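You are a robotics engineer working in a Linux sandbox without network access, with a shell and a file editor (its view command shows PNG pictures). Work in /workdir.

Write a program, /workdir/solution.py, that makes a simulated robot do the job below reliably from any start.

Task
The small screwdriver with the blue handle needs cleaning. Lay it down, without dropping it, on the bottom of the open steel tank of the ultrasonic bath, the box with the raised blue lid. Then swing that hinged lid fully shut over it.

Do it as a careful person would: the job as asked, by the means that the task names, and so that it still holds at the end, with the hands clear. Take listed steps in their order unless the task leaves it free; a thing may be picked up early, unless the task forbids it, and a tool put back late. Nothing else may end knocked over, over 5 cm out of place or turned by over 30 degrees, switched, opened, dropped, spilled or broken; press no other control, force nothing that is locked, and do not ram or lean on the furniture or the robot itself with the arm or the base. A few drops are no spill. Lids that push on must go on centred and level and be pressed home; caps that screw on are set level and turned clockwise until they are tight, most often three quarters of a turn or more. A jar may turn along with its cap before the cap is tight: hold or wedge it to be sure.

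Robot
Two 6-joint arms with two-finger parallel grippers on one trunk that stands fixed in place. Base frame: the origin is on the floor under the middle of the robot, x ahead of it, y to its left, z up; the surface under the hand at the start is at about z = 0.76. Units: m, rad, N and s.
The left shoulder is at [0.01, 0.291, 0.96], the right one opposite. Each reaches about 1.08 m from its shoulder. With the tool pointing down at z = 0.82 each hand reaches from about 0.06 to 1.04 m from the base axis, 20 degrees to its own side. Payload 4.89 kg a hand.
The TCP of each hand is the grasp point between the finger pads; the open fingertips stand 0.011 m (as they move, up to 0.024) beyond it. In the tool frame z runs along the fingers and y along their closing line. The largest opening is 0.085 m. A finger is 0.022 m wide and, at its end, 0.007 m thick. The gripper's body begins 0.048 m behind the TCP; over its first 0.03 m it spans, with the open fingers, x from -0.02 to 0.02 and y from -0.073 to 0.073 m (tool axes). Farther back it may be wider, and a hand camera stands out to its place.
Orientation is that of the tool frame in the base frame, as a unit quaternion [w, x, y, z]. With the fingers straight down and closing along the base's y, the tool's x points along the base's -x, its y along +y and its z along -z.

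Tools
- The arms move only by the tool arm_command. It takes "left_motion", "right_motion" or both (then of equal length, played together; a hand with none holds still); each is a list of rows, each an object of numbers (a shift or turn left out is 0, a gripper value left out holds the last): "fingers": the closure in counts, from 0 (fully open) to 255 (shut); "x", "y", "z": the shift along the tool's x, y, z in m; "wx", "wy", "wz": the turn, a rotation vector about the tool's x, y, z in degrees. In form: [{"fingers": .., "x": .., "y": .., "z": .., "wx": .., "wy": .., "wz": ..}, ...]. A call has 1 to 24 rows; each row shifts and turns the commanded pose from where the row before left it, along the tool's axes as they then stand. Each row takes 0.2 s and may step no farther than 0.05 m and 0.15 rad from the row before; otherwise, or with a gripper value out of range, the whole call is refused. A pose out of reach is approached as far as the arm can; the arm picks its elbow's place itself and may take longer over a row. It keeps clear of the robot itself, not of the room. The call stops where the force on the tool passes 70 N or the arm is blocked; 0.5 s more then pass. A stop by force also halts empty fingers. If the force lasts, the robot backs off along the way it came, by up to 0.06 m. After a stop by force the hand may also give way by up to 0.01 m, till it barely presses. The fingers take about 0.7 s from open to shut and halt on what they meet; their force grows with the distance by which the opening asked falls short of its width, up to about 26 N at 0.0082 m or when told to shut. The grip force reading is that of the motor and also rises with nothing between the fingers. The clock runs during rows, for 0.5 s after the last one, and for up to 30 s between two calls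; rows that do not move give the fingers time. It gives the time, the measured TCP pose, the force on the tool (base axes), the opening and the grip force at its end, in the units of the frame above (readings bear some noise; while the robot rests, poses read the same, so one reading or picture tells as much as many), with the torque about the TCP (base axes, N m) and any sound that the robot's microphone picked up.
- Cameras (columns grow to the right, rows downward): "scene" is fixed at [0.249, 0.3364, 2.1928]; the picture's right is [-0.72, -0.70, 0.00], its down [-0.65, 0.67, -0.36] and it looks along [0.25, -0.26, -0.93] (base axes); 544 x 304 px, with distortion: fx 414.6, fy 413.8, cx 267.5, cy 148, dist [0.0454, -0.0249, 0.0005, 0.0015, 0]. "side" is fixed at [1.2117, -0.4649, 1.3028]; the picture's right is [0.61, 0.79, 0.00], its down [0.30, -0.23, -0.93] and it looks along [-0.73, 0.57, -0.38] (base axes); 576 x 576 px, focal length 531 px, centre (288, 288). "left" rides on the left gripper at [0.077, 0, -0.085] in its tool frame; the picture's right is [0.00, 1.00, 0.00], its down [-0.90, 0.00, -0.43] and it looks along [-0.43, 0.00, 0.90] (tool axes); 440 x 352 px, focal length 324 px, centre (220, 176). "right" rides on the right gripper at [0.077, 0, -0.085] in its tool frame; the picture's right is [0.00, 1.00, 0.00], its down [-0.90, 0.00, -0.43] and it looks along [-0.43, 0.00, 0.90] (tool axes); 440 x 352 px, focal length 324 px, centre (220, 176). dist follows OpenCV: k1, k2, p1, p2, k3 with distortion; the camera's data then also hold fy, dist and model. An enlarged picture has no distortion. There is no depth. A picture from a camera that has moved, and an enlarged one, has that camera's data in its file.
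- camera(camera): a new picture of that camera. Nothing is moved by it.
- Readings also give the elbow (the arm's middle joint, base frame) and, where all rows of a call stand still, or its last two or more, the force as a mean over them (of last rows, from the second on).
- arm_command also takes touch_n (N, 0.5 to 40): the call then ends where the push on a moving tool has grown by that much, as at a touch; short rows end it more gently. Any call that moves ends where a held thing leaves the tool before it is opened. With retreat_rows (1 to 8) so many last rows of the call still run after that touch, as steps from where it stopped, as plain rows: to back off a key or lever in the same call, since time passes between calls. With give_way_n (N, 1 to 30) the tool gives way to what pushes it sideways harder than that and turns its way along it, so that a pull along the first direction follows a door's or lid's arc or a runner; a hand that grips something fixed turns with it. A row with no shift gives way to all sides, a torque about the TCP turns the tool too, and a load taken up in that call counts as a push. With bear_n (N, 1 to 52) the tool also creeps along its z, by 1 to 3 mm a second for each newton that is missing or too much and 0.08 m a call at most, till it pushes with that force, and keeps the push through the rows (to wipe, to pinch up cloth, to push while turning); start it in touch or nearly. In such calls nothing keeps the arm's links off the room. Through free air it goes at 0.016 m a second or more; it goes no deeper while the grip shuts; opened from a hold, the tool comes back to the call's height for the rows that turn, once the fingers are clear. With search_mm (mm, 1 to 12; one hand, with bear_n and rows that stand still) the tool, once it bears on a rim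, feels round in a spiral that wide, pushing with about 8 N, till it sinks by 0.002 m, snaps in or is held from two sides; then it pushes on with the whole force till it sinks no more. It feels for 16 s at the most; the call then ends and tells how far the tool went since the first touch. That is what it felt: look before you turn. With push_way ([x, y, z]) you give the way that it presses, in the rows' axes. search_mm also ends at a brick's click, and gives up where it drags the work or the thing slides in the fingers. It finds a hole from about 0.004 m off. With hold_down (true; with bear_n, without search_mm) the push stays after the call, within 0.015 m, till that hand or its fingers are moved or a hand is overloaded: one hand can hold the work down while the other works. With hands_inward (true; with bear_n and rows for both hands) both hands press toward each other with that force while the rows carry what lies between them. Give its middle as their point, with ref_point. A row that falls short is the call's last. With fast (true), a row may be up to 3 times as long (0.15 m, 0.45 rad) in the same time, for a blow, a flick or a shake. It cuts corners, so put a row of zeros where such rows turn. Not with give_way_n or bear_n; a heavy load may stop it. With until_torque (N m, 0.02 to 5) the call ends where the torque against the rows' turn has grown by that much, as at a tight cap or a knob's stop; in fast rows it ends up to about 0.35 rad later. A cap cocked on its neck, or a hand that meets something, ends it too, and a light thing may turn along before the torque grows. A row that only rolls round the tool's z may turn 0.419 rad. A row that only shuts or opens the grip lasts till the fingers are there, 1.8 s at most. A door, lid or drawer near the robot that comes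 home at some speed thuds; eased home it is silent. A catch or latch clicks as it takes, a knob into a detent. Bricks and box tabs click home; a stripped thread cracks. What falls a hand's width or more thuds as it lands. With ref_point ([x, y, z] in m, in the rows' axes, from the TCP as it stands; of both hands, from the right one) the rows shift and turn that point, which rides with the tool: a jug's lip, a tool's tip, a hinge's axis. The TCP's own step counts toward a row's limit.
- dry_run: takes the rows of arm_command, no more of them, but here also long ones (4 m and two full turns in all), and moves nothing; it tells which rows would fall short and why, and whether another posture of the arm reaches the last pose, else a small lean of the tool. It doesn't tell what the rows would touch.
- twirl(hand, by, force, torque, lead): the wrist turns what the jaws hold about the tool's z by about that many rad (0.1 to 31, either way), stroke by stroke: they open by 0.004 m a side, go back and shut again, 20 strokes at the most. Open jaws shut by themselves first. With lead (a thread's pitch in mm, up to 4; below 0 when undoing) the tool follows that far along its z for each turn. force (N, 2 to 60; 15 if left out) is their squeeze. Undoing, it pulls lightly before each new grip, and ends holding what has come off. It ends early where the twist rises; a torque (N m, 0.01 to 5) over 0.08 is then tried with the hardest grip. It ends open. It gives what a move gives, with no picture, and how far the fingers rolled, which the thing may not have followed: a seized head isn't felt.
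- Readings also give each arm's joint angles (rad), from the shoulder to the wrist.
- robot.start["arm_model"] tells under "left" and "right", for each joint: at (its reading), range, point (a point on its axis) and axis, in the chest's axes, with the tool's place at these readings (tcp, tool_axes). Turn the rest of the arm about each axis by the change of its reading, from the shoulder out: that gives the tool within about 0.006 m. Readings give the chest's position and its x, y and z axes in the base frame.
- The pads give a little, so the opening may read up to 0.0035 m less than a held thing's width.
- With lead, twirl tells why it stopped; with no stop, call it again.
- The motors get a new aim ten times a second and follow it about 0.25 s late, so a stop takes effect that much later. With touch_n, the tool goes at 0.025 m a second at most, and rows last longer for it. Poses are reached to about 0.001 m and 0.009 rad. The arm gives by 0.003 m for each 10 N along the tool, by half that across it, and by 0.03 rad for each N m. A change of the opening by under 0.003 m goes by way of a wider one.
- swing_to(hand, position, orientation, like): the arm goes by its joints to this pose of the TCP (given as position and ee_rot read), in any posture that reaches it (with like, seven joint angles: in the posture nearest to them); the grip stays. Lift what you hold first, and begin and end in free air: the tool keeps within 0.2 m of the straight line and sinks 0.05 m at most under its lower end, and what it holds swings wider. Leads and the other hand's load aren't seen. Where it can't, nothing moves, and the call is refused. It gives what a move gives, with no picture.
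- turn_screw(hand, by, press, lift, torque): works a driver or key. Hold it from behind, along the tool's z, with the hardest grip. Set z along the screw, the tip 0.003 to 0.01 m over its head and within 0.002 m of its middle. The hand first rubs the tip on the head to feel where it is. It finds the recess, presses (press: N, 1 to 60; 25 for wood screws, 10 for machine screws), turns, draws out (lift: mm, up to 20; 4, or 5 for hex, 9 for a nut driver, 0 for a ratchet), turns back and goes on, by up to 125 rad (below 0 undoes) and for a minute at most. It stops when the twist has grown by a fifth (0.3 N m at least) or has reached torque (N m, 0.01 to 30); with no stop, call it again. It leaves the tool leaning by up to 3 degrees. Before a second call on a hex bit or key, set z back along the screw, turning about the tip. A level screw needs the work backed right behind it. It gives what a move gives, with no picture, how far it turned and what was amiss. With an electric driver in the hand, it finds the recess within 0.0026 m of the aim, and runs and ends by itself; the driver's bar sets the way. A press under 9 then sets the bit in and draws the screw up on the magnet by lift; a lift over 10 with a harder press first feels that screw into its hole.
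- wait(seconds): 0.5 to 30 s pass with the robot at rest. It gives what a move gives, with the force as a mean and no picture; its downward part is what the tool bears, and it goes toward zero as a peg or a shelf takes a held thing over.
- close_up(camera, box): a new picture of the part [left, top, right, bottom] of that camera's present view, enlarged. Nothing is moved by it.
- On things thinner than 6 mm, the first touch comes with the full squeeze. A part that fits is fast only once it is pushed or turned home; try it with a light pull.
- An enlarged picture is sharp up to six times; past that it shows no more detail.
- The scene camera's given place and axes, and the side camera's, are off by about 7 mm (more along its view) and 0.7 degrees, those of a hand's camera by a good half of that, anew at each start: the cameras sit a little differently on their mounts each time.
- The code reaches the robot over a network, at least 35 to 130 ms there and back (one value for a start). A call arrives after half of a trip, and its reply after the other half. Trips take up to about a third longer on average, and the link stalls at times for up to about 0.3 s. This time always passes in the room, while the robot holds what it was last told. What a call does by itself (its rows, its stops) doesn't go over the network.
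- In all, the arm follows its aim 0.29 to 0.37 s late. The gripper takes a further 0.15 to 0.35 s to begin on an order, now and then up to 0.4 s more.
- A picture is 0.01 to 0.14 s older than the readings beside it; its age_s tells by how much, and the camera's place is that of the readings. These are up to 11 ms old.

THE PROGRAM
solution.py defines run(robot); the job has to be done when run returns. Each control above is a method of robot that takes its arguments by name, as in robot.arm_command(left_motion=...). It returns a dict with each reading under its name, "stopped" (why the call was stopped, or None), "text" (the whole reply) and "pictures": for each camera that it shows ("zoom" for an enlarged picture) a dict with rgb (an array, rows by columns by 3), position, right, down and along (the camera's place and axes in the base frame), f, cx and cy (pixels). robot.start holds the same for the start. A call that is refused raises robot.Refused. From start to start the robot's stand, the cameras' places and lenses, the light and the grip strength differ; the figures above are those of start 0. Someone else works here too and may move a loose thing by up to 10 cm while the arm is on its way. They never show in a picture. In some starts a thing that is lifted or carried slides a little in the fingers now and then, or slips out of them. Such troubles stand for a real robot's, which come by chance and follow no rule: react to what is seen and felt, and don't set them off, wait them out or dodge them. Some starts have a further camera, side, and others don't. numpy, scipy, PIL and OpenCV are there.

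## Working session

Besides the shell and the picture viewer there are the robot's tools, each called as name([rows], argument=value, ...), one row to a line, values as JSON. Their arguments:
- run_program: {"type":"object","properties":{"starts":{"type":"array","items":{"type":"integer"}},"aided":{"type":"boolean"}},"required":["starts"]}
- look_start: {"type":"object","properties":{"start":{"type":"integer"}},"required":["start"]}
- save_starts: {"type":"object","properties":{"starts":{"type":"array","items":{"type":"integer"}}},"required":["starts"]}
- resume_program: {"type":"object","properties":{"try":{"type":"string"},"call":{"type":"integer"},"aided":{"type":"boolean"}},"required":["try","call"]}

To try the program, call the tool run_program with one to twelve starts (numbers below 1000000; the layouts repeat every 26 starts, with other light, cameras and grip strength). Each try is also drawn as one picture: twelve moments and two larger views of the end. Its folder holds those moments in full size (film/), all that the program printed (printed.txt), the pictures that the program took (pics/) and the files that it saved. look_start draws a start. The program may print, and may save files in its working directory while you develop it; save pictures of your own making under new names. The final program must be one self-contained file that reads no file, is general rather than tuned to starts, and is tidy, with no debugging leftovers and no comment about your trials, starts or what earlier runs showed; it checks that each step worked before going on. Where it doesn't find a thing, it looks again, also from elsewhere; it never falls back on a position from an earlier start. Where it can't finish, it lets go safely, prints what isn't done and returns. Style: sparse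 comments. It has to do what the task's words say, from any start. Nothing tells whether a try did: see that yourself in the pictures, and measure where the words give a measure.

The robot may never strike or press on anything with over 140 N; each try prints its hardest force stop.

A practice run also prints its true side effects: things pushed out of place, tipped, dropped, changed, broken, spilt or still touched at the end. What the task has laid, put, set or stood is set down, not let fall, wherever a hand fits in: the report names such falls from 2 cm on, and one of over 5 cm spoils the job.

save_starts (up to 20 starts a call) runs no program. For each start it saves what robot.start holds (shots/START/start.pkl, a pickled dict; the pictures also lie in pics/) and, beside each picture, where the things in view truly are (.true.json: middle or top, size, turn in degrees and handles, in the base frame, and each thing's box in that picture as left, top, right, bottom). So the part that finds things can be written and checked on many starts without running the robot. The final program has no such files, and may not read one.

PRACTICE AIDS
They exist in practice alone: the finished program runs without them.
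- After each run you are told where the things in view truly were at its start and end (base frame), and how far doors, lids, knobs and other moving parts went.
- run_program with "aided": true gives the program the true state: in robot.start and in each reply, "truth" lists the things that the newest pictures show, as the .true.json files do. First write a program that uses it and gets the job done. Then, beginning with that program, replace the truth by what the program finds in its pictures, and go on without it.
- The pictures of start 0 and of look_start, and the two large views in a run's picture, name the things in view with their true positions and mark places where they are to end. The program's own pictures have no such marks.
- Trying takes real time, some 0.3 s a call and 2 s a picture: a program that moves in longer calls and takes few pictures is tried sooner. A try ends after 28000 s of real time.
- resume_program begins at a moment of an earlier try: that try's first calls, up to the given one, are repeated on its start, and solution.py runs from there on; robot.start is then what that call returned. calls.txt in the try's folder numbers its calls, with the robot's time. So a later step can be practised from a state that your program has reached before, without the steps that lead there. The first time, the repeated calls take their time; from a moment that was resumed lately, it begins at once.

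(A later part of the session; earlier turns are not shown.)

```bash
cd /workdir; cat dev/p2.py
```

```text
# ---------------------------------------------------------------- the hands

# Holds on the screwdriver: distance from its butt, and the opening with which the fingers come down.
TANK_HOLD = (0.0685, 0.022)
EASY_HOLDS = ((0.026, 0.028), (0.036, 0.028), (0.07, 0.022))
TIGHT_HOLDS = ((0.012, 0.024), (0.03, 0.024), (0.07, 0.013), (0.085, 0.013), (0.1, 0.013))
FORK_GAP = 0.026
# Slant of the hand in the tank (degrees), and how far back and forward of the middle it then fits.
TANK_FIT = ((0, 30, 45), (0.0023, -0.0004, -0.0057), (0.0055, 0.0047, 0.0097))

Grasp = namedtuple("Grasp", "p R opening grip")


class Retry(Exception):
    """A step went wrong in a way that a new look may mend."""


class BathMoved(Retry):
    """The bath has to be measured anew."""


class Unfinished(Exception):
    """The job can't be carried on."""


def yaw_of(R):
    return math.degrees(math.atan2(-R[1, 0], -R[0, 0]))


def upright(camera_way):
    """The tool pointing down, square to the given direction, with its camera on that side."""
    x = unit(camera_way)
    y = unit(np.cross(x, UP))
    return np.column_stack([x, y, np.cross(x, y)])


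def view_pose(target, height, yaw=0.0, tilt=0.0):
    R = turn(UP, yaw) @ turn([0, 1, 0], tilt) @ DOWN
    ray = R @ turn([0, 1, 0], -19) @ UP
    return target + ray * height / ray[2] - R @ CAMERA, R


def between(start, end, count):
    """Poses after start up to end; a wide turn goes by way of the wrist's middle position."""
    (p0, R0), (p1, R1) = start, end
    swing = yaw_of(R1) - yaw_of(R0)
    rest = Rotation.from_matrix((turn(UP, swing) @ R0).T @ R1).as_rotvec()
    return [(p0 + (p1 - p0) * t, turn(UP, swing * t) @ R0 @ Rotation.from_rotvec(rest * t).as_matrix())
            for t in np.arange(1, count + 1) / count]


def from_tool(points, tool):
    """Distance of each point from the screwdriver's surface."""
    along = ((points - tool.butt) @ tool.axis).clip(0, LENGTH)
    return np.linalg.norm(points - tool.butt - along[:, None] * tool.axis, axis=1) - np.where(along < HANDLE, RADIUS, 0.0025)


def clearance(points, p, R, opening, held=None):
    """Gap between the points and the hand, including the way it comes along its z."""
    q = (points - p) @ R
    if held is None:
        q = q[(np.abs(q[:, :2]).max(1) < np.minimum(0.06 - q[:, 2], 0.125)) & (q[:, 2] < 0.045)]
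    # Parts of the hand: least and greatest x, half width, front.
    parts = ((-0.011, 0.011, opening / 2 + 0.0075, FINGERTIP), (-0.014, 0.014, opening / 2 + 0.018, -0.006),
             (-0.019, 0.019, opening / 4 + 0.04, -0.02), (-0.02, 0.02, opening / 5 + 0.053, -0.038),
             (-0.02, 0.02, 0.068, -0.053), (-0.042, 0.042, 0.042, -0.066), (-0.058, 0.102, 0.025, -0.085),
             (-0.06, 0.06, 0.06, -0.14), (-0.1, 0.1, 0.1, -0.2))
    gaps = [] if held is None else [from_tool(q, held)]
    for lo, hi, half, front in parts:
        out = np.c_[np.maximum(lo - q[:, 0], q[:, 0] - hi), np.abs(q[:, 1]) - half, q[:, 2] - front]
        gaps.append(np.linalg.norm(out.clip(0), axis=1) + out.max(1).clip(None, 0))
    # The two nearest points may be stray ones.
    return np.partition(np.r_[np.min(gaps, 0), 1, 1, 1], 2)[2]


def grasp_pose(tool, hold, camera_side=-1, lean=0, roll=0):
    """Fingers astride the screwdriver, their ends down on what it lies on."""
    grip, opening = hold
    axis = tool.axis if abs(tool.axis[2]) > 0.12 else unit(tool.axis * [1, 1, 0])
    square = upright(axis * camera_side)
    tilt = turn([1, 0, 0], roll) @ turn([0, 1, 0], -lean)
    lowest = max(tilt[2] @ [x, y * (opening / 2 + 0.007), FINGERTIP] for x in (-0.011, 0.011) for y in (-1, 1))
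    R = square @ tilt
    return Grasp(tool.butt + tool.axis * grip - R[:, 2] * (lowest - RADIUS) / tilt[2, 2], R, opening, grip)


class Arm:
    def __init__(self, robot, side, readings):
        self.robot, self.side, self.readings = robot, side, readings
        self.sign = 1 if side == "left" else -1
        self.shoulder = np.array([0.01, 0.291 * self.sign, 0.96])
        self.mount, self.white, self.survey, self.held = np.zeros(6), None, [], None
        self.calibrated = False

    @property
    def p(self):
        return np.array(self.readings[f"{self.side}_position"], float)

    @property
    def R(self):
        w, x, y, z = self.readings[f"{self.side}_ee_rot"]
        return Rotation.from_quat([x, y, z, w]).as_matrix()

    @property
    def opening(self):
        return self.readings[f"{self.side}_opening"]

    def send(self, rows, **options):
        self.readings.update(self.robot.arm_command(**{f"{self.side}_motion": rows}, **options))
        return not self.readings["stopped"]

    def rows(self, poses, step, spin=7.0):
        path = [(self.p, self.R)]
        for p, R in poses:
            angle = abs(yaw_of(R) - yaw_of(path[-1][1])) + math.degrees(math.acos(np.clip(R[:, 2] @ path[-1][1][:, 2], -1, 1)))
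            path += between(path[-1], (p, R), max(1, math.ceil(np.linalg.norm(p - path[-1][0]) / step), math.ceil(angle / spin)))
        steps = [[*R0.T @ (p1 - p0), *Rotation.from_matrix(R0.T @ R1).as_rotvec(degrees=True)] for (p0, R0), (p1, R1) in zip(path, path[1:])]
        return [dict(zip(("x", "y", "z", "wx", "wy", "wz"), map(float, s))) for s in steps]

    def move(self, *poses, step=0.04, touch=None):
        """Go through the poses; False if a touch or anything else stopped the hand."""
        rows, options = self.rows(poses, step) + [{}], {"touch_n": touch} if touch else {}
        calls = np.array_split(np.arange(len(rows)), math.ceil(len(rows) / 24))
        return all(self.send([rows[i] for i in call], **options) for call in calls)

    def shift(self, by, **options):
        return self.move((self.p + by, self.R), **options)

    def reaches(self, *poses):
        rows = self.rows(poses, step=0.3, spin=60)
        return "fall short" not in self.robot.dry_run(**{f"{self.side}_motion": rows})["text"]

    def grip(self, opening):
        closure = np.interp(opening, [0, 0.008, 0.018, 0.0453, 0.0853], [255, 230, 200, 120, 0])
        self.send([{"fingers": int(round(closure))}])

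    def look(self):
        picture = self.robot.camera(camera=self.side)["pictures"][self.side]
        if self.white is None:
            self.white = white_of(picture["rgb"])
        return View(picture, self.mount, self.white, self.opening)

    def look_from(self, poses):
        if self.opening < 0.07:
            self.grip(0.0853)
        views = []
        for pose in poses:
            self.move(pose)
            views.append(self.look())
        return views

    def rise(self):
        """Draw back along the fingers to above the things on the bench."""
        short = BENCH + 0.3 - self.p[2]
        if short > 0.005:
            self.shift(self.R[:, 2] * short / min(self.R[2, 2], -0.5), step=0.03)

    def back_off(self):
        self.shift(-0.03 * self.R[:, 2], step=0.006)
        self.rise()

    def let_go(self):
        self.grip(0.03)
        self.held = None
        self.back_off()

    def park(self):
        self.rise()
        self.move((np.array([0.44, 0.42 * self.sign, BENCH + 0.42]), DOWN))


# ---------------------------------------------------------------- the job

class Job:
    def __init__(self, robot):
        readings = dict(robot.start)
        self.arms = [Arm(robot, side, readings) for side in ("left", "right")]
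        self.active = self.placer = self.bath = self.spot = None
        self.cloud = np.zeros((0, 3))
        self.sightings, self.missed, self.poor_spots = [], [], []
        self.bath_rechecked = self.laid = self.shut = False

    def use(self, arm):
        if self.active not in (None, arm):
            self.active.park()
        self.active = arm
        return arm

    def arm_for(self, point):
        if np.linalg.norm((point - self.placer.shoulder)[:2]) < 0.7:
            return self.placer
        return min(self.arms, key=lambda arm: np.linalg.norm(point - arm.shoulder))

    # ---- finding things

    def survey(self, wide=False):
        places = ((0.33, 0.14), (0.68, 0.14), (0.66, 0.42), (0.36, 0.55)) if wide else ((0.44, 0.12), (0.56, 0.24), (0.44, 0.38))
        for arm in self.arms:
            self.use(arm).rise()
            arm.survey = arm.look_from([(np.array([x, y * arm.sign, BENCH + 0.44]), DOWN) for x, y in places])

    def find_bath(self):
        for wide in (False, True):
            self.survey(wide)
            score, bath = max((guess_bath(v) for arm in self.arms for v in arm.survey), key=lambda guess: guess[0])
            if score < 0.7:
                continue
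            arm = self.use(min(self.arms, key=lambda arm: np.linalg.norm(bath.base - arm.shoulder)))
            angles = ((40, 0), (0, 20), (0, 0), (-20, -12), (-40, 0))
            views = arm.look_from([view_pose(bath.at(0, -0.01, TANK_RIM), 0.33, yaw, tilt) for yaw, tilt in angles])
            features = calibrate(views + arm.survey)
            bath, share = fit_bath(views + arm.survey, bath, np.array([0.02, 0.02, 0.002, 0.1, 0.1]), features)
            if share > 0.7:
                self.bath, self.placer, arm.calibrated = bath, arm, True
                self.cloud = np.vstack([self.cloud, bath.surface(), relief(views[::2] + arm.survey)])
                return
        raise Unfinished("the open ultrasonic bath was not found")

    def at_spot(self, point):
        return self.spot is not None and np.linalg.norm((point - self.spot)[:2]) < 0.03

    def inspect(self, place, swing=0):
        """Look for the screwdriver from all round a place, and note what stands near it."""
        arm = self.use(self.arm_for(place))
        arm.rise()
        known = self.at_spot(place)
        angles = ((35, -5), (0, 10), (-35, -5)) if known else ((35, -5), (0, 10), (0, -5), (-15, -20), (-35, -5))
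        target = np.array([*place[:2], BENCH + RADIUS])
        views = arm.look_from([view_pose(target, 0.4, arm.sign * (yaw + swing), tilt) for yaw, tilt in angles])
        if not arm.calibrated:
            arm.calibrated = calibrate(views + arm.survey)[0].shape[1] > 20
        for floor in (BENCH, BENCH + 0.07):
            tools = locate_tools(views, floor)
            if tools and tools[0].score > 0.4:
                break
        else:
            return None
        tool = tools[0]
        if tool.middle[2] < BENCH + RADIUS + (0.007 if self.at_spot(tool.middle) else 0.002):
            flat = Tool(0, np.array([*tool.butt[:2], BENCH + RADIUS]), unit(tool.axis * [1, 1, 0]))
            tool = refine_tool(views, flat, BENCH, lift=1e-6)
        if not known:
            self.cloud = np.vstack([self.cloud, relief(views + arm.survey)])
        self.sightings.append(tool)
        self.cloud = self.cloud[np.min([from_tool(self.cloud, t) for t in self.sightings], 0) > 0.006]
        return tool

    def likely_places(self):
        guesses = [t for arm in self.arms for v in arm.survey for t in guess_tools(v, BENCH + RADIUS)]
        votes = [t._replace(score=t.score + 0.2 * sum(u.score for u in guesses if np.linalg.norm(u.butt - t.butt) < 0.02)) for t in guesses]
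        places = []
        for t in best_apart(votes, 8):
            if len(places) < 3 and t.middle[0] < 1.0 and all(np.linalg.norm(t.middle - p) > 0.08 for p in places):
                places.append(t.middle)
        return places

    def places_to_search(self, last_seen):
        if last_seen is not None:
            yield last_seen, 0
            self.survey()
        yield from ((place, 0) for place in self.likely_places())
        if last_seen is not None:
            yield last_seen, 40
        self.survey(wide=True)
        yield from ((place, -40) for place in self.likely_places())

    def find_tool(self, last_seen):
        for place, swing in self.places_to_search(last_seen):
            tool = self.inspect(place, swing)
            if tool and np.linalg.norm((tool.middle - place)[:2]) > 0.04:
                return self.inspect(tool.middle) or tool
            if tool:
                return tool
        raise Unfinished("the screwdriver was not found")

    def in_tank(self, tool):
        ends = np.array([tool.butt, tool.butt + tool.axis * LENGTH]) - self.bath.at(0, 0, TANK_FLOOR)
        ends = np.abs(ends @ np.column_stack([self.bath.along, self.bath.front, UP]))
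        # The thin tip's height is hard to see against the steel.
        return bool((ends < [(TANK_LONG + 0.005, TANK_WIDE + 0.005, height) for height in (0.02, 0.04)]).all())

    def free_spot(self):
        """A bare place on the bench that both hands reach."""
        xs, ys = np.meshgrid(np.arange(0.28, 0.8, 0.004), np.arange(-0.3, 0.3, 0.004))
        grid = np.dstack([xs, ys, np.full_like(xs, BENCH)])
        bare = bare_bench([v for arm in self.arms for v in arm.survey], grid)
        room = 0.004 * cv2.distanceTransform(bare.astype(np.uint8), cv2.DIST_L2, 5)
        from_tall = cKDTree(self.cloud[self.cloud[:, 2] > BENCH + 0.025, :2]).query(grid[..., :2])[0]
        merit = (room.clip(0, 0.085) + 0.5 * from_tall.clip(0, 0.15) - 0.1 * np.hypot(xs - 0.5, ys)
                 + np.linalg.norm(grid - self.bath.base, axis=2).clip(0, 0.25))
        for spot in self.poor_spots:
            merit -= (0.05 - np.linalg.norm(grid - spot, axis=2)).clip(0)
        merit[(xs < 0.4) | (np.abs(ys) > 0.2) | (np.linalg.norm((grid - self.placer.shoulder)[..., :2], axis=2) > 0.68)] = -1
        return grid.reshape(-1, 3)[merit.argmax()]

    # ---- picking up and carrying

    def obstacles(self, tool):
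        """Points that stand in the hand's way, and flat litter such as leads or the screwdriver's own blurred outline."""
        near = self.cloud[np.linalg.norm(self.cloud - tool.middle, axis=1) < 0.35]
        height = near[:, 2] - min(tool.butt[2], tool.middle[2])
        high = height > np.where(from_tool(near, tool) < 0.02, RADIUS + 0.002, 0)
        return near[high], near[~high & (height > 0.002 - RADIUS)]

    def standoff(self, grasp):
        near = self.cloud[np.linalg.norm((self.cloud - grasp.p)[:, :2], axis=1) < 0.25]
        height = max(near[:, 2].max(initial=0) + 0.06, grasp.p[2] + 0.17)
        return grasp.p + grasp.R[:, 2] * (height - grasp.p[2]) / grasp.R[2, 2], grasp.R

    def usable(self, arm, grasp):
        untried = all(np.linalg.norm(grasp.p - g.p) > 0.008 or np.trace(grasp.R.T @ g.R) < 2.96 for g in self.missed)
        return untried and abs(yaw_of(grasp.R)) < 140 and arm.reaches(self.standoff(grasp), grasp[:2])

    def tank_grasp(self, arm, tool):
        """The upright grasp of the shaft, the only one slim enough for the tank; None if it can't be had."""
        grasp = grasp_pose(tool, TANK_HOLD)
        free = abs(tool.axis[2]) < 0.12 and clearance(self.obstacles(tool)[0], *grasp[:3]) > 0.005
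        return grasp if arm is self.placer and free and self.usable(arm, grasp) else None

    def rated_grasps(self, tool, holds, rolls):
        """Grasps with their cost and their gap to the things around."""
        high, low = self.obstacles(tool)
        for hold, side, lean, roll in product(holds, (1, -1), (0, 15, 27, 35, 42, -15, -30), rolls):
            grasp = grasp_pose(tool, hold, side, lean, roll)
            gap = clearance(high, *grasp[:3])
            q = np.abs((low - grasp.p) @ grasp.R)
            litter = min(((q[:, 0] < 0.013) & (q[:, 1] < grasp.opening / 2 + 0.008)).sum(), 20)
            cost = (abs(lean) + 5 * abs(roll) + 50 * (grasp.grip > HANDLE) + max(abs(yaw_of(grasp.R)) - 90, 0) + litter) / 100
            yield cost - 100 * min(gap, 0.01) - 200 * min(gap, 0.003), gap, grasp

    def freest_grasp(self, arm, tool):
        options = []
        # Edges look thicker than they are, so as a last resort the hand feels its way into a small overlap.
        for holds, rolls, least_gap in ((EASY_HOLDS, (0,), 0.002), (TIGHT_HOLDS, (0, -12, 12), -0.01)):
            options += self.rated_grasps(tool, holds, rolls)
            for _, gap, grasp in sorted(options, key=lambda option: option[0])[:60]:
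                if gap > least_gap and self.usable(arm, grasp):
                    return grasp
        raise Unfinished("the hand finds no room round the screwdriver")

    def approach(self, arm, tool, grasp):
        """Come close while checking that the screwdriver still lies there; returns it and the grasp, trued up."""
        arm.move(self.standoff(grasp))
        arm.grip(grasp.opening)
        for back in (0.11, 0.04):
            if not arm.move((grasp.p - grasp.R[:, 2] * back, grasp.R), touch=4):
                self.missed.append(grasp)
                raise Retry("the hand touched something on its way to the screwdriver")
            seen = refine_tool([arm.look()], tool, BENCH - 0.01, lift=1e-6)
            shift = (seen.butt - tool.butt + (seen.axis - tool.axis) * grasp.grip) * [1, 1, 0]
            if seen.score < 0.3 or np.linalg.norm(shift) > 0.008:
                raise Retry("the screwdriver is not where it was seen")
        # Only a look from straight above tells the place along the shaft.
        return (seen, grasp._replace(p=grasp.p + shift)) if grasp.R[2, 2] < -0.99 else (tool, grasp)

    def pick(self, arm, tool, grasp):
        tool, grasp = self.approach(arm, tool, grasp)
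        self.missed.append(grasp)
        R, way = grasp.R, grasp.R[:, 2]
        if arm.move((grasp.p - way * 0.012, R), step=0.005, touch=3):
            arm.move((grasp.p + way * 0.008, R), step=0.002, touch=2.5)
        # A shallow hold may slip, so it is accepted only after others have failed.
        if arm.p[2] - grasp.p[2] > min(0.0025 + 0.001 * len(self.missed), 0.0065):
            raise Retry("the fingers came down on something before they were round the screwdriver")
        arm.move((arm.p + 0.001 * UP, R))
        arm.grip(0)
        if grasp.grip > HANDLE and arm.opening > 0.008:
            arm.grip(grasp.opening)
            arm.shift(unit(tool.axis * [1, 1, 0]) * 0.004, step=0.002, touch=3)
            arm.grip(0)
        thinnest, thickest = (0.002, 0.008) if grasp.grip > HANDLE else (0.009, 0.021)
        closed = arm.opening
        if not thinnest < closed < thickest:
            arm.grip(grasp.opening)
            raise Retry(f"the fingers closed to {closed * 1000:.0f} mm, which doesn't fit the screwdriver")
        arm.held = Tool(1.0, arm.R.T @ (tool.butt - arm.p) * [1, 0, 1], unit(arm.R.T @ tool.axis * [1, 0, 1]))
        self.carry(arm, (arm.p + 0.012 * UP, R), step=0.004, touch=5)
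        self.missed.clear()

    def carry(self, arm, *poses, **options):
        arrived = arm.move(*poses, **options)
        if not arrived:
            arm.send([{}])
        if arm.opening < 0.002:
            arm.held = None
            raise Retry("the screwdriver slipped out of the fingers")
        return arrived

    def carry_across(self, arm, goal, R):
        """Draw back until a level way is free, then carry to the goal or above it."""
        columns = np.vstack([self.cloud[self.cloud[:, 2] > BENCH + drop] - drop * UP for drop in np.arange(0, 0.3, 0.02)])
        columns = columns[np.unique((columns / 0.008).round(), axis=0, return_index=True)[1]]
        for back in np.arange(0, 0.3, 0.02):
            start = arm.p - arm.R[:, 2] * back
            end = np.array([*goal[:2], start[2]])
            way = [(start, arm.R)] + between((start, arm.R), (end, R), 20)
            if start[2] > goal[2] - 0.002 and all(clearance(columns, *pose, arm.opening, arm.held) > 0.015 for pose in way):
                break
        self.carry(arm, (start, arm.R), step=0.01, touch=6)
        for _ in range(3):
            if self.carry(arm, (np.array([*goal[:2], max(arm.p[2], goal[2])]), R), touch=4):
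                return
            clear = arm.p - 0.01 * unit(end - start)
            self.carry(arm, (clear, arm.R), (clear + 0.05 * UP, arm.R), touch=8)
        raise Unfinished("the way across the bench is blocked")

    def lay_on_bench(self, arm):
        """Lay the screwdriver at a free place, turned so that the hand at the bath can take it."""
        self.spot = self.free_spot()
        axis = arm.R @ arm.held.axis
        level = turn(np.cross(UP, axis), math.degrees(math.asin(axis[2]))) @ arm.R
        options = []
        for swing in range(-180, 180, 10):
            R = turn(UP, swing) @ level
            p = self.spot + RADIUS * UP - R @ arm.held.middle
            gap = clearance(self.cloud[self.cloud[:, 2] > BENCH + 0.012], p, R, 0.03, arm.held)
            wrists = max(abs(yaw_of(R)), abs(yaw_of(upright(-R @ arm.held.axis))))
            options.append((wrists + 0.2 * abs(swing) - 5000 * min(gap, 0.02), p, R))
        _, p, R = min(options, key=lambda option: option[0])
        self.carry_across(arm, p + 0.08 * UP, R)
        self.carry(arm, (p + 0.02 * UP, R), touch=2.5)
        # If one end touches early, a firmer push lets the other come down too.
        for touch in (2, 6):
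            if arm.p[2] > p[2] + 0.005:
                self.carry(arm, (p - 0.008 * UP, R), step=0.002, touch=touch)
        arm.let_go()

    # ---- the bath

    def tank_pose(self, held, bias=(0, 0.0)):
        """Where the hand is when the screwdriver lies slantwise on the tank's floor, handle to the front."""
        bath, reach, slants = self.bath, held.butt[0], np.arange(20, 45)
        back = np.interp(slants, *TANK_FIT[:2])
        forward = np.minimum(np.interp(slants, *TANK_FIT[::2]), TANK_WIDE - 0.005 - reach * np.sin(np.radians(slants)))
        best = (forward - back).argmax()
        slant, offset = math.radians(slants[best] + bias[0]), (forward + back)[best] / 2 + bias[1]
        R = min((upright(end * math.cos(slant) * bath.along + math.sin(slant) * bath.front) for end in (-1, 1)), key=lambda R: abs(yaw_of(R)))
        depth = held.butt[2] + held.axis[2] * reach + RADIUS
        return bath.at((LENGTH / 2 - reach) * R[:, 0] @ bath.along, offset, TANK_FLOOR + depth), R

    def check_hold(self, arm):
        view = arm.look()
        held = tool_in_hand(view, arm.p, arm.R, arm.held)
        if held.score > 0.4:
            arm.held = held
        if held.score <= 0.4 or abs(held.axis[2]) > 0.15 or not 0.06 < held.butt[0] < 0.085:
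            raise Retry("the screwdriver doesn't sit in the fingers as it should")
        return view

    def lay_in_tank(self, arm):
        self.check_hold(arm)
        p, R = self.tank_pose(arm.held)
        hover = (TANK_RIM - TANK_FLOOR + 0.024) * UP
        # Come in over the end of the front panel that has no button.
        gate = p + hover + 0.14 * self.bath.front + 0.06 * self.bath.along
        self.carry_across(arm, gate, turn(self.bath.along, -30) @ R)
        _, _, weight, in_sight = find_edges(self.check_hold(arm), self.bath.edges(with_rim=True), 0.003)
        if (weight > 0.2).sum() < 0.7 * in_sight.sum() and not self.bath_rechecked:
            raise BathMoved("the bath is not where it was seen")
        self.carry(arm, (arm.p, R), touch=4)
        try:
            self.lower_into_tank(arm, hover)
        except Retry:
            if arm.held:
                self.carry(arm, (np.array([*arm.p[:2], gate[2]]), arm.R), step=0.005, touch=6)
                self.carry(arm, (gate, R), touch=6)
            raise
        arm.grip(0.01)
        arm.held = None
        arm.shift(hover, step=0.005, touch=4)
        arm.shift(0.012 * self.bath.front + 0.06 * UP, step=0.02)
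        arm.rise()

    def lower_into_tank(self, arm, hover):
        bias = np.zeros(2)
        for sideways in (-0.0015, 0.003, -0.003, 0):
            p, R = self.tank_pose(arm.held, bias)
            if not self.carry(arm, (np.array([*arm.p[:2], p[2] + hover[2]]), arm.R), (p + hover, R), touch=4):
                raise BathMoved("the hand touched something over the bath")
            bath, share = fit_bath([self.check_hold(arm)], self.bath, np.array([0.003, 0.003, 1e-5, 0.02, 0.02]))
            if share > 0.6:
                self.bath = bath
            elif not self.bath_rechecked:
                raise BathMoved("the tank's rim is not where it was seen")
            p, R = self.tank_pose(arm.held, bias)
            self.carry(arm, (p + hover - 0.01 * UP, R), step=0.004, touch=3)
            if self.carry(arm, (p + 0.03 * UP, R), step=0.003, touch=2.5):
                self.carry(arm, (p - 0.008 * UP, R), step=0.002, touch=2.5)
            above = arm.p[2] - p[2]
            if above < 0.004 + abs(arm.held.axis[2]) * arm.held.butt[0]:
                return
            # High up it is the handle that meets the rim, low down the knuckles.
            bias += (-2, -0.001) if above > 0.025 else (2, sideways)
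        raise Retry("the screwdriver did not reach the bottom of the tank")

    def seen_in_tank(self):
        arm = self.use(self.placer)
        views = arm.look_from([view_pose(self.bath.at(0, 0, TANK_FLOOR), 0.35, yaw, tilt) for yaw, tilt in ((25, 10), (0, 22), (-25, 10))])
        bath, share = fit_bath(views, self.bath, np.array([0.008, 0.008, 1e-5, 0.05, 0.05]))
        if share > 0.7:
            self.bath = bath
        else:
            self.find_bath()
        tools = locate_tools(views, self.bath.base[2] + TANK_FLOOR)
        return bool(tools) and tools[0].score > 0.3 and self.in_tank(tools[0])

    def advance(self, arm, tool):
        """Take the screwdriver to the tank or, failing a grasp for that, to a free place. Returns where."""
        grasp = self.tank_grasp(arm, tool)
        if grasp:
            self.pick(arm, tool, grasp)
            self.lay_in_tank(arm)
            return self.bath.base
        if self.at_spot(tool.middle):
            self.poor_spots.append(self.spot)
        self.pick(arm, tool, self.freest_grasp(arm, tool))
        self.lay_on_bench(arm)
        return self.spot

    def recover(self, arm, trouble):
        """Free the hand after a mishap. Returns where to look for the screwdriver."""
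        print(f"Trying again: {trouble}.")
        place = arm.p + arm.R[:, 2] * 0.02
        if arm.held:
            try:
                self.lay_on_bench(arm)
                place = self.spot
            except Retry as further:
                place = self.recover(arm, further)
        else:
            arm.back_off()
        if isinstance(trouble, BathMoved):
            self.find_bath()
            self.bath_rechecked = True
        return place

    def place_screwdriver(self):
        place = None
        for _ in range(12):
            tool = self.find_tool(place)
            place = self.bath.base
            if not self.in_tank(tool):
                arm = self.use(self.arm_for(tool.middle))
                try:
                    place = self.advance(arm, tool)
                except Retry as trouble:
                    place = self.recover(arm, trouble)
                    continue
            if place is not self.spot and self.seen_in_tank():
                return
        raise Unfinished("too many tries went wrong")

    def fork_pose(self, angle, back=0.0):
        """The parted fingertips astride the lid's tab, the front one touching it at this lid angle."""
        bath = self.bath
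        square = min((upright(end * bath.along) for end in (-1, 1)), key=lambda R: abs(yaw_of(R)))
        swing = turn(bath.along, np.interp(angle, [10, 96], [30, 96]) - 90)
        R = swing @ square
        tab = bath.hinge + 0.134 * bath.lid_way(np.radians(angle))
        return tab - swing @ bath.front * FORK_GAP / 2 + R[:, 2] * (0.01 - FINGERTIP - back), R

    def measure_lid(self):
        views = self.placer.look_from([view_pose(self.bath.at(0, 0, TANK_RIM), 0.33, yaw, 8) for yaw in (30, -30)])
        fits = []
        for angle in (0, *range(100, 0, -5)):
            start = Bath([*self.bath.pose[:4], math.radians(angle)])
            fits.append(fit_bath(views, start, np.array([0.008, 0.008, 1e-5, 0.05, 0.05])))
            if fits[-1][1] > 0.85:
                break
        bath, share = max(fits, key=lambda fit: fit[1])
        if share < 0.6:
            raise Unfinished("the lid can't be made out in the pictures")
        self.bath = bath
        return math.degrees(bath.lid_angle)

    def swing_lid(self, arm):
        """The back finger pushes the lid until it tips over; the front one then lets it down ever more slowly."""
        start = math.degrees(self.bath.lid_angle) - 5
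        arm.move(self.fork_pose(start, back=0.1))
        arm.grip(FORK_GAP)
        arm.move(self.fork_pose(start, back=0.03))
        if arm.move(self.fork_pose(start), step=0.005, touch=4):
            for high, low, count in ((start, 7, 36), (7, 2, 10), (2, -1.2, 23)):
                if not arm.move(*map(self.fork_pose, np.linspace(high, low, count + 1)[1:]), touch=6):
                    break
        arm.shift(-0.06 * arm.R[:, 2], step=0.01)
        arm.shift(max(BENCH + 0.33 - arm.p[2], 0) * UP, step=0.03)

    def shut_lid(self):
        arm = self.use(self.placer)
        for _ in range(3):
            self.swing_lid(arm)
            angle = self.measure_lid()
            if angle < 1.5:
                return
            if angle < 20:
                break
        raise Unfinished(f"the lid stays open by {angle:.0f} degrees")

    def work(self):
        self.find_bath()
        self.place_screwdriver()
        self.laid = True
        self.shut_lid()
        self.shut = True

    def withdraw(self):
        arm = self.active
        if arm.held:
            arm.move((np.array([*arm.p[:2], BENCH + 0.015]), arm.R), step=0.003, touch=2.5)
            arm.let_go()
        arm.park()


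def run(robot):
    job = Job(robot)
    for step in (job.work, job.withdraw):
        try:
            step()
        except (Unfinished, robot.Refused) as trouble:
            print(f"Stopped: {trouble}.")
    if job.shut:
        print("Done: the screwdriver lies in the tank and the lid is shut.")
    elif job.laid:
        print("Not done: the screwdriver lies in the tank, but the lid is not shut.")
    else:
        print("Not done: the screwdriver is not in the tank and the lid is not shut.")
```

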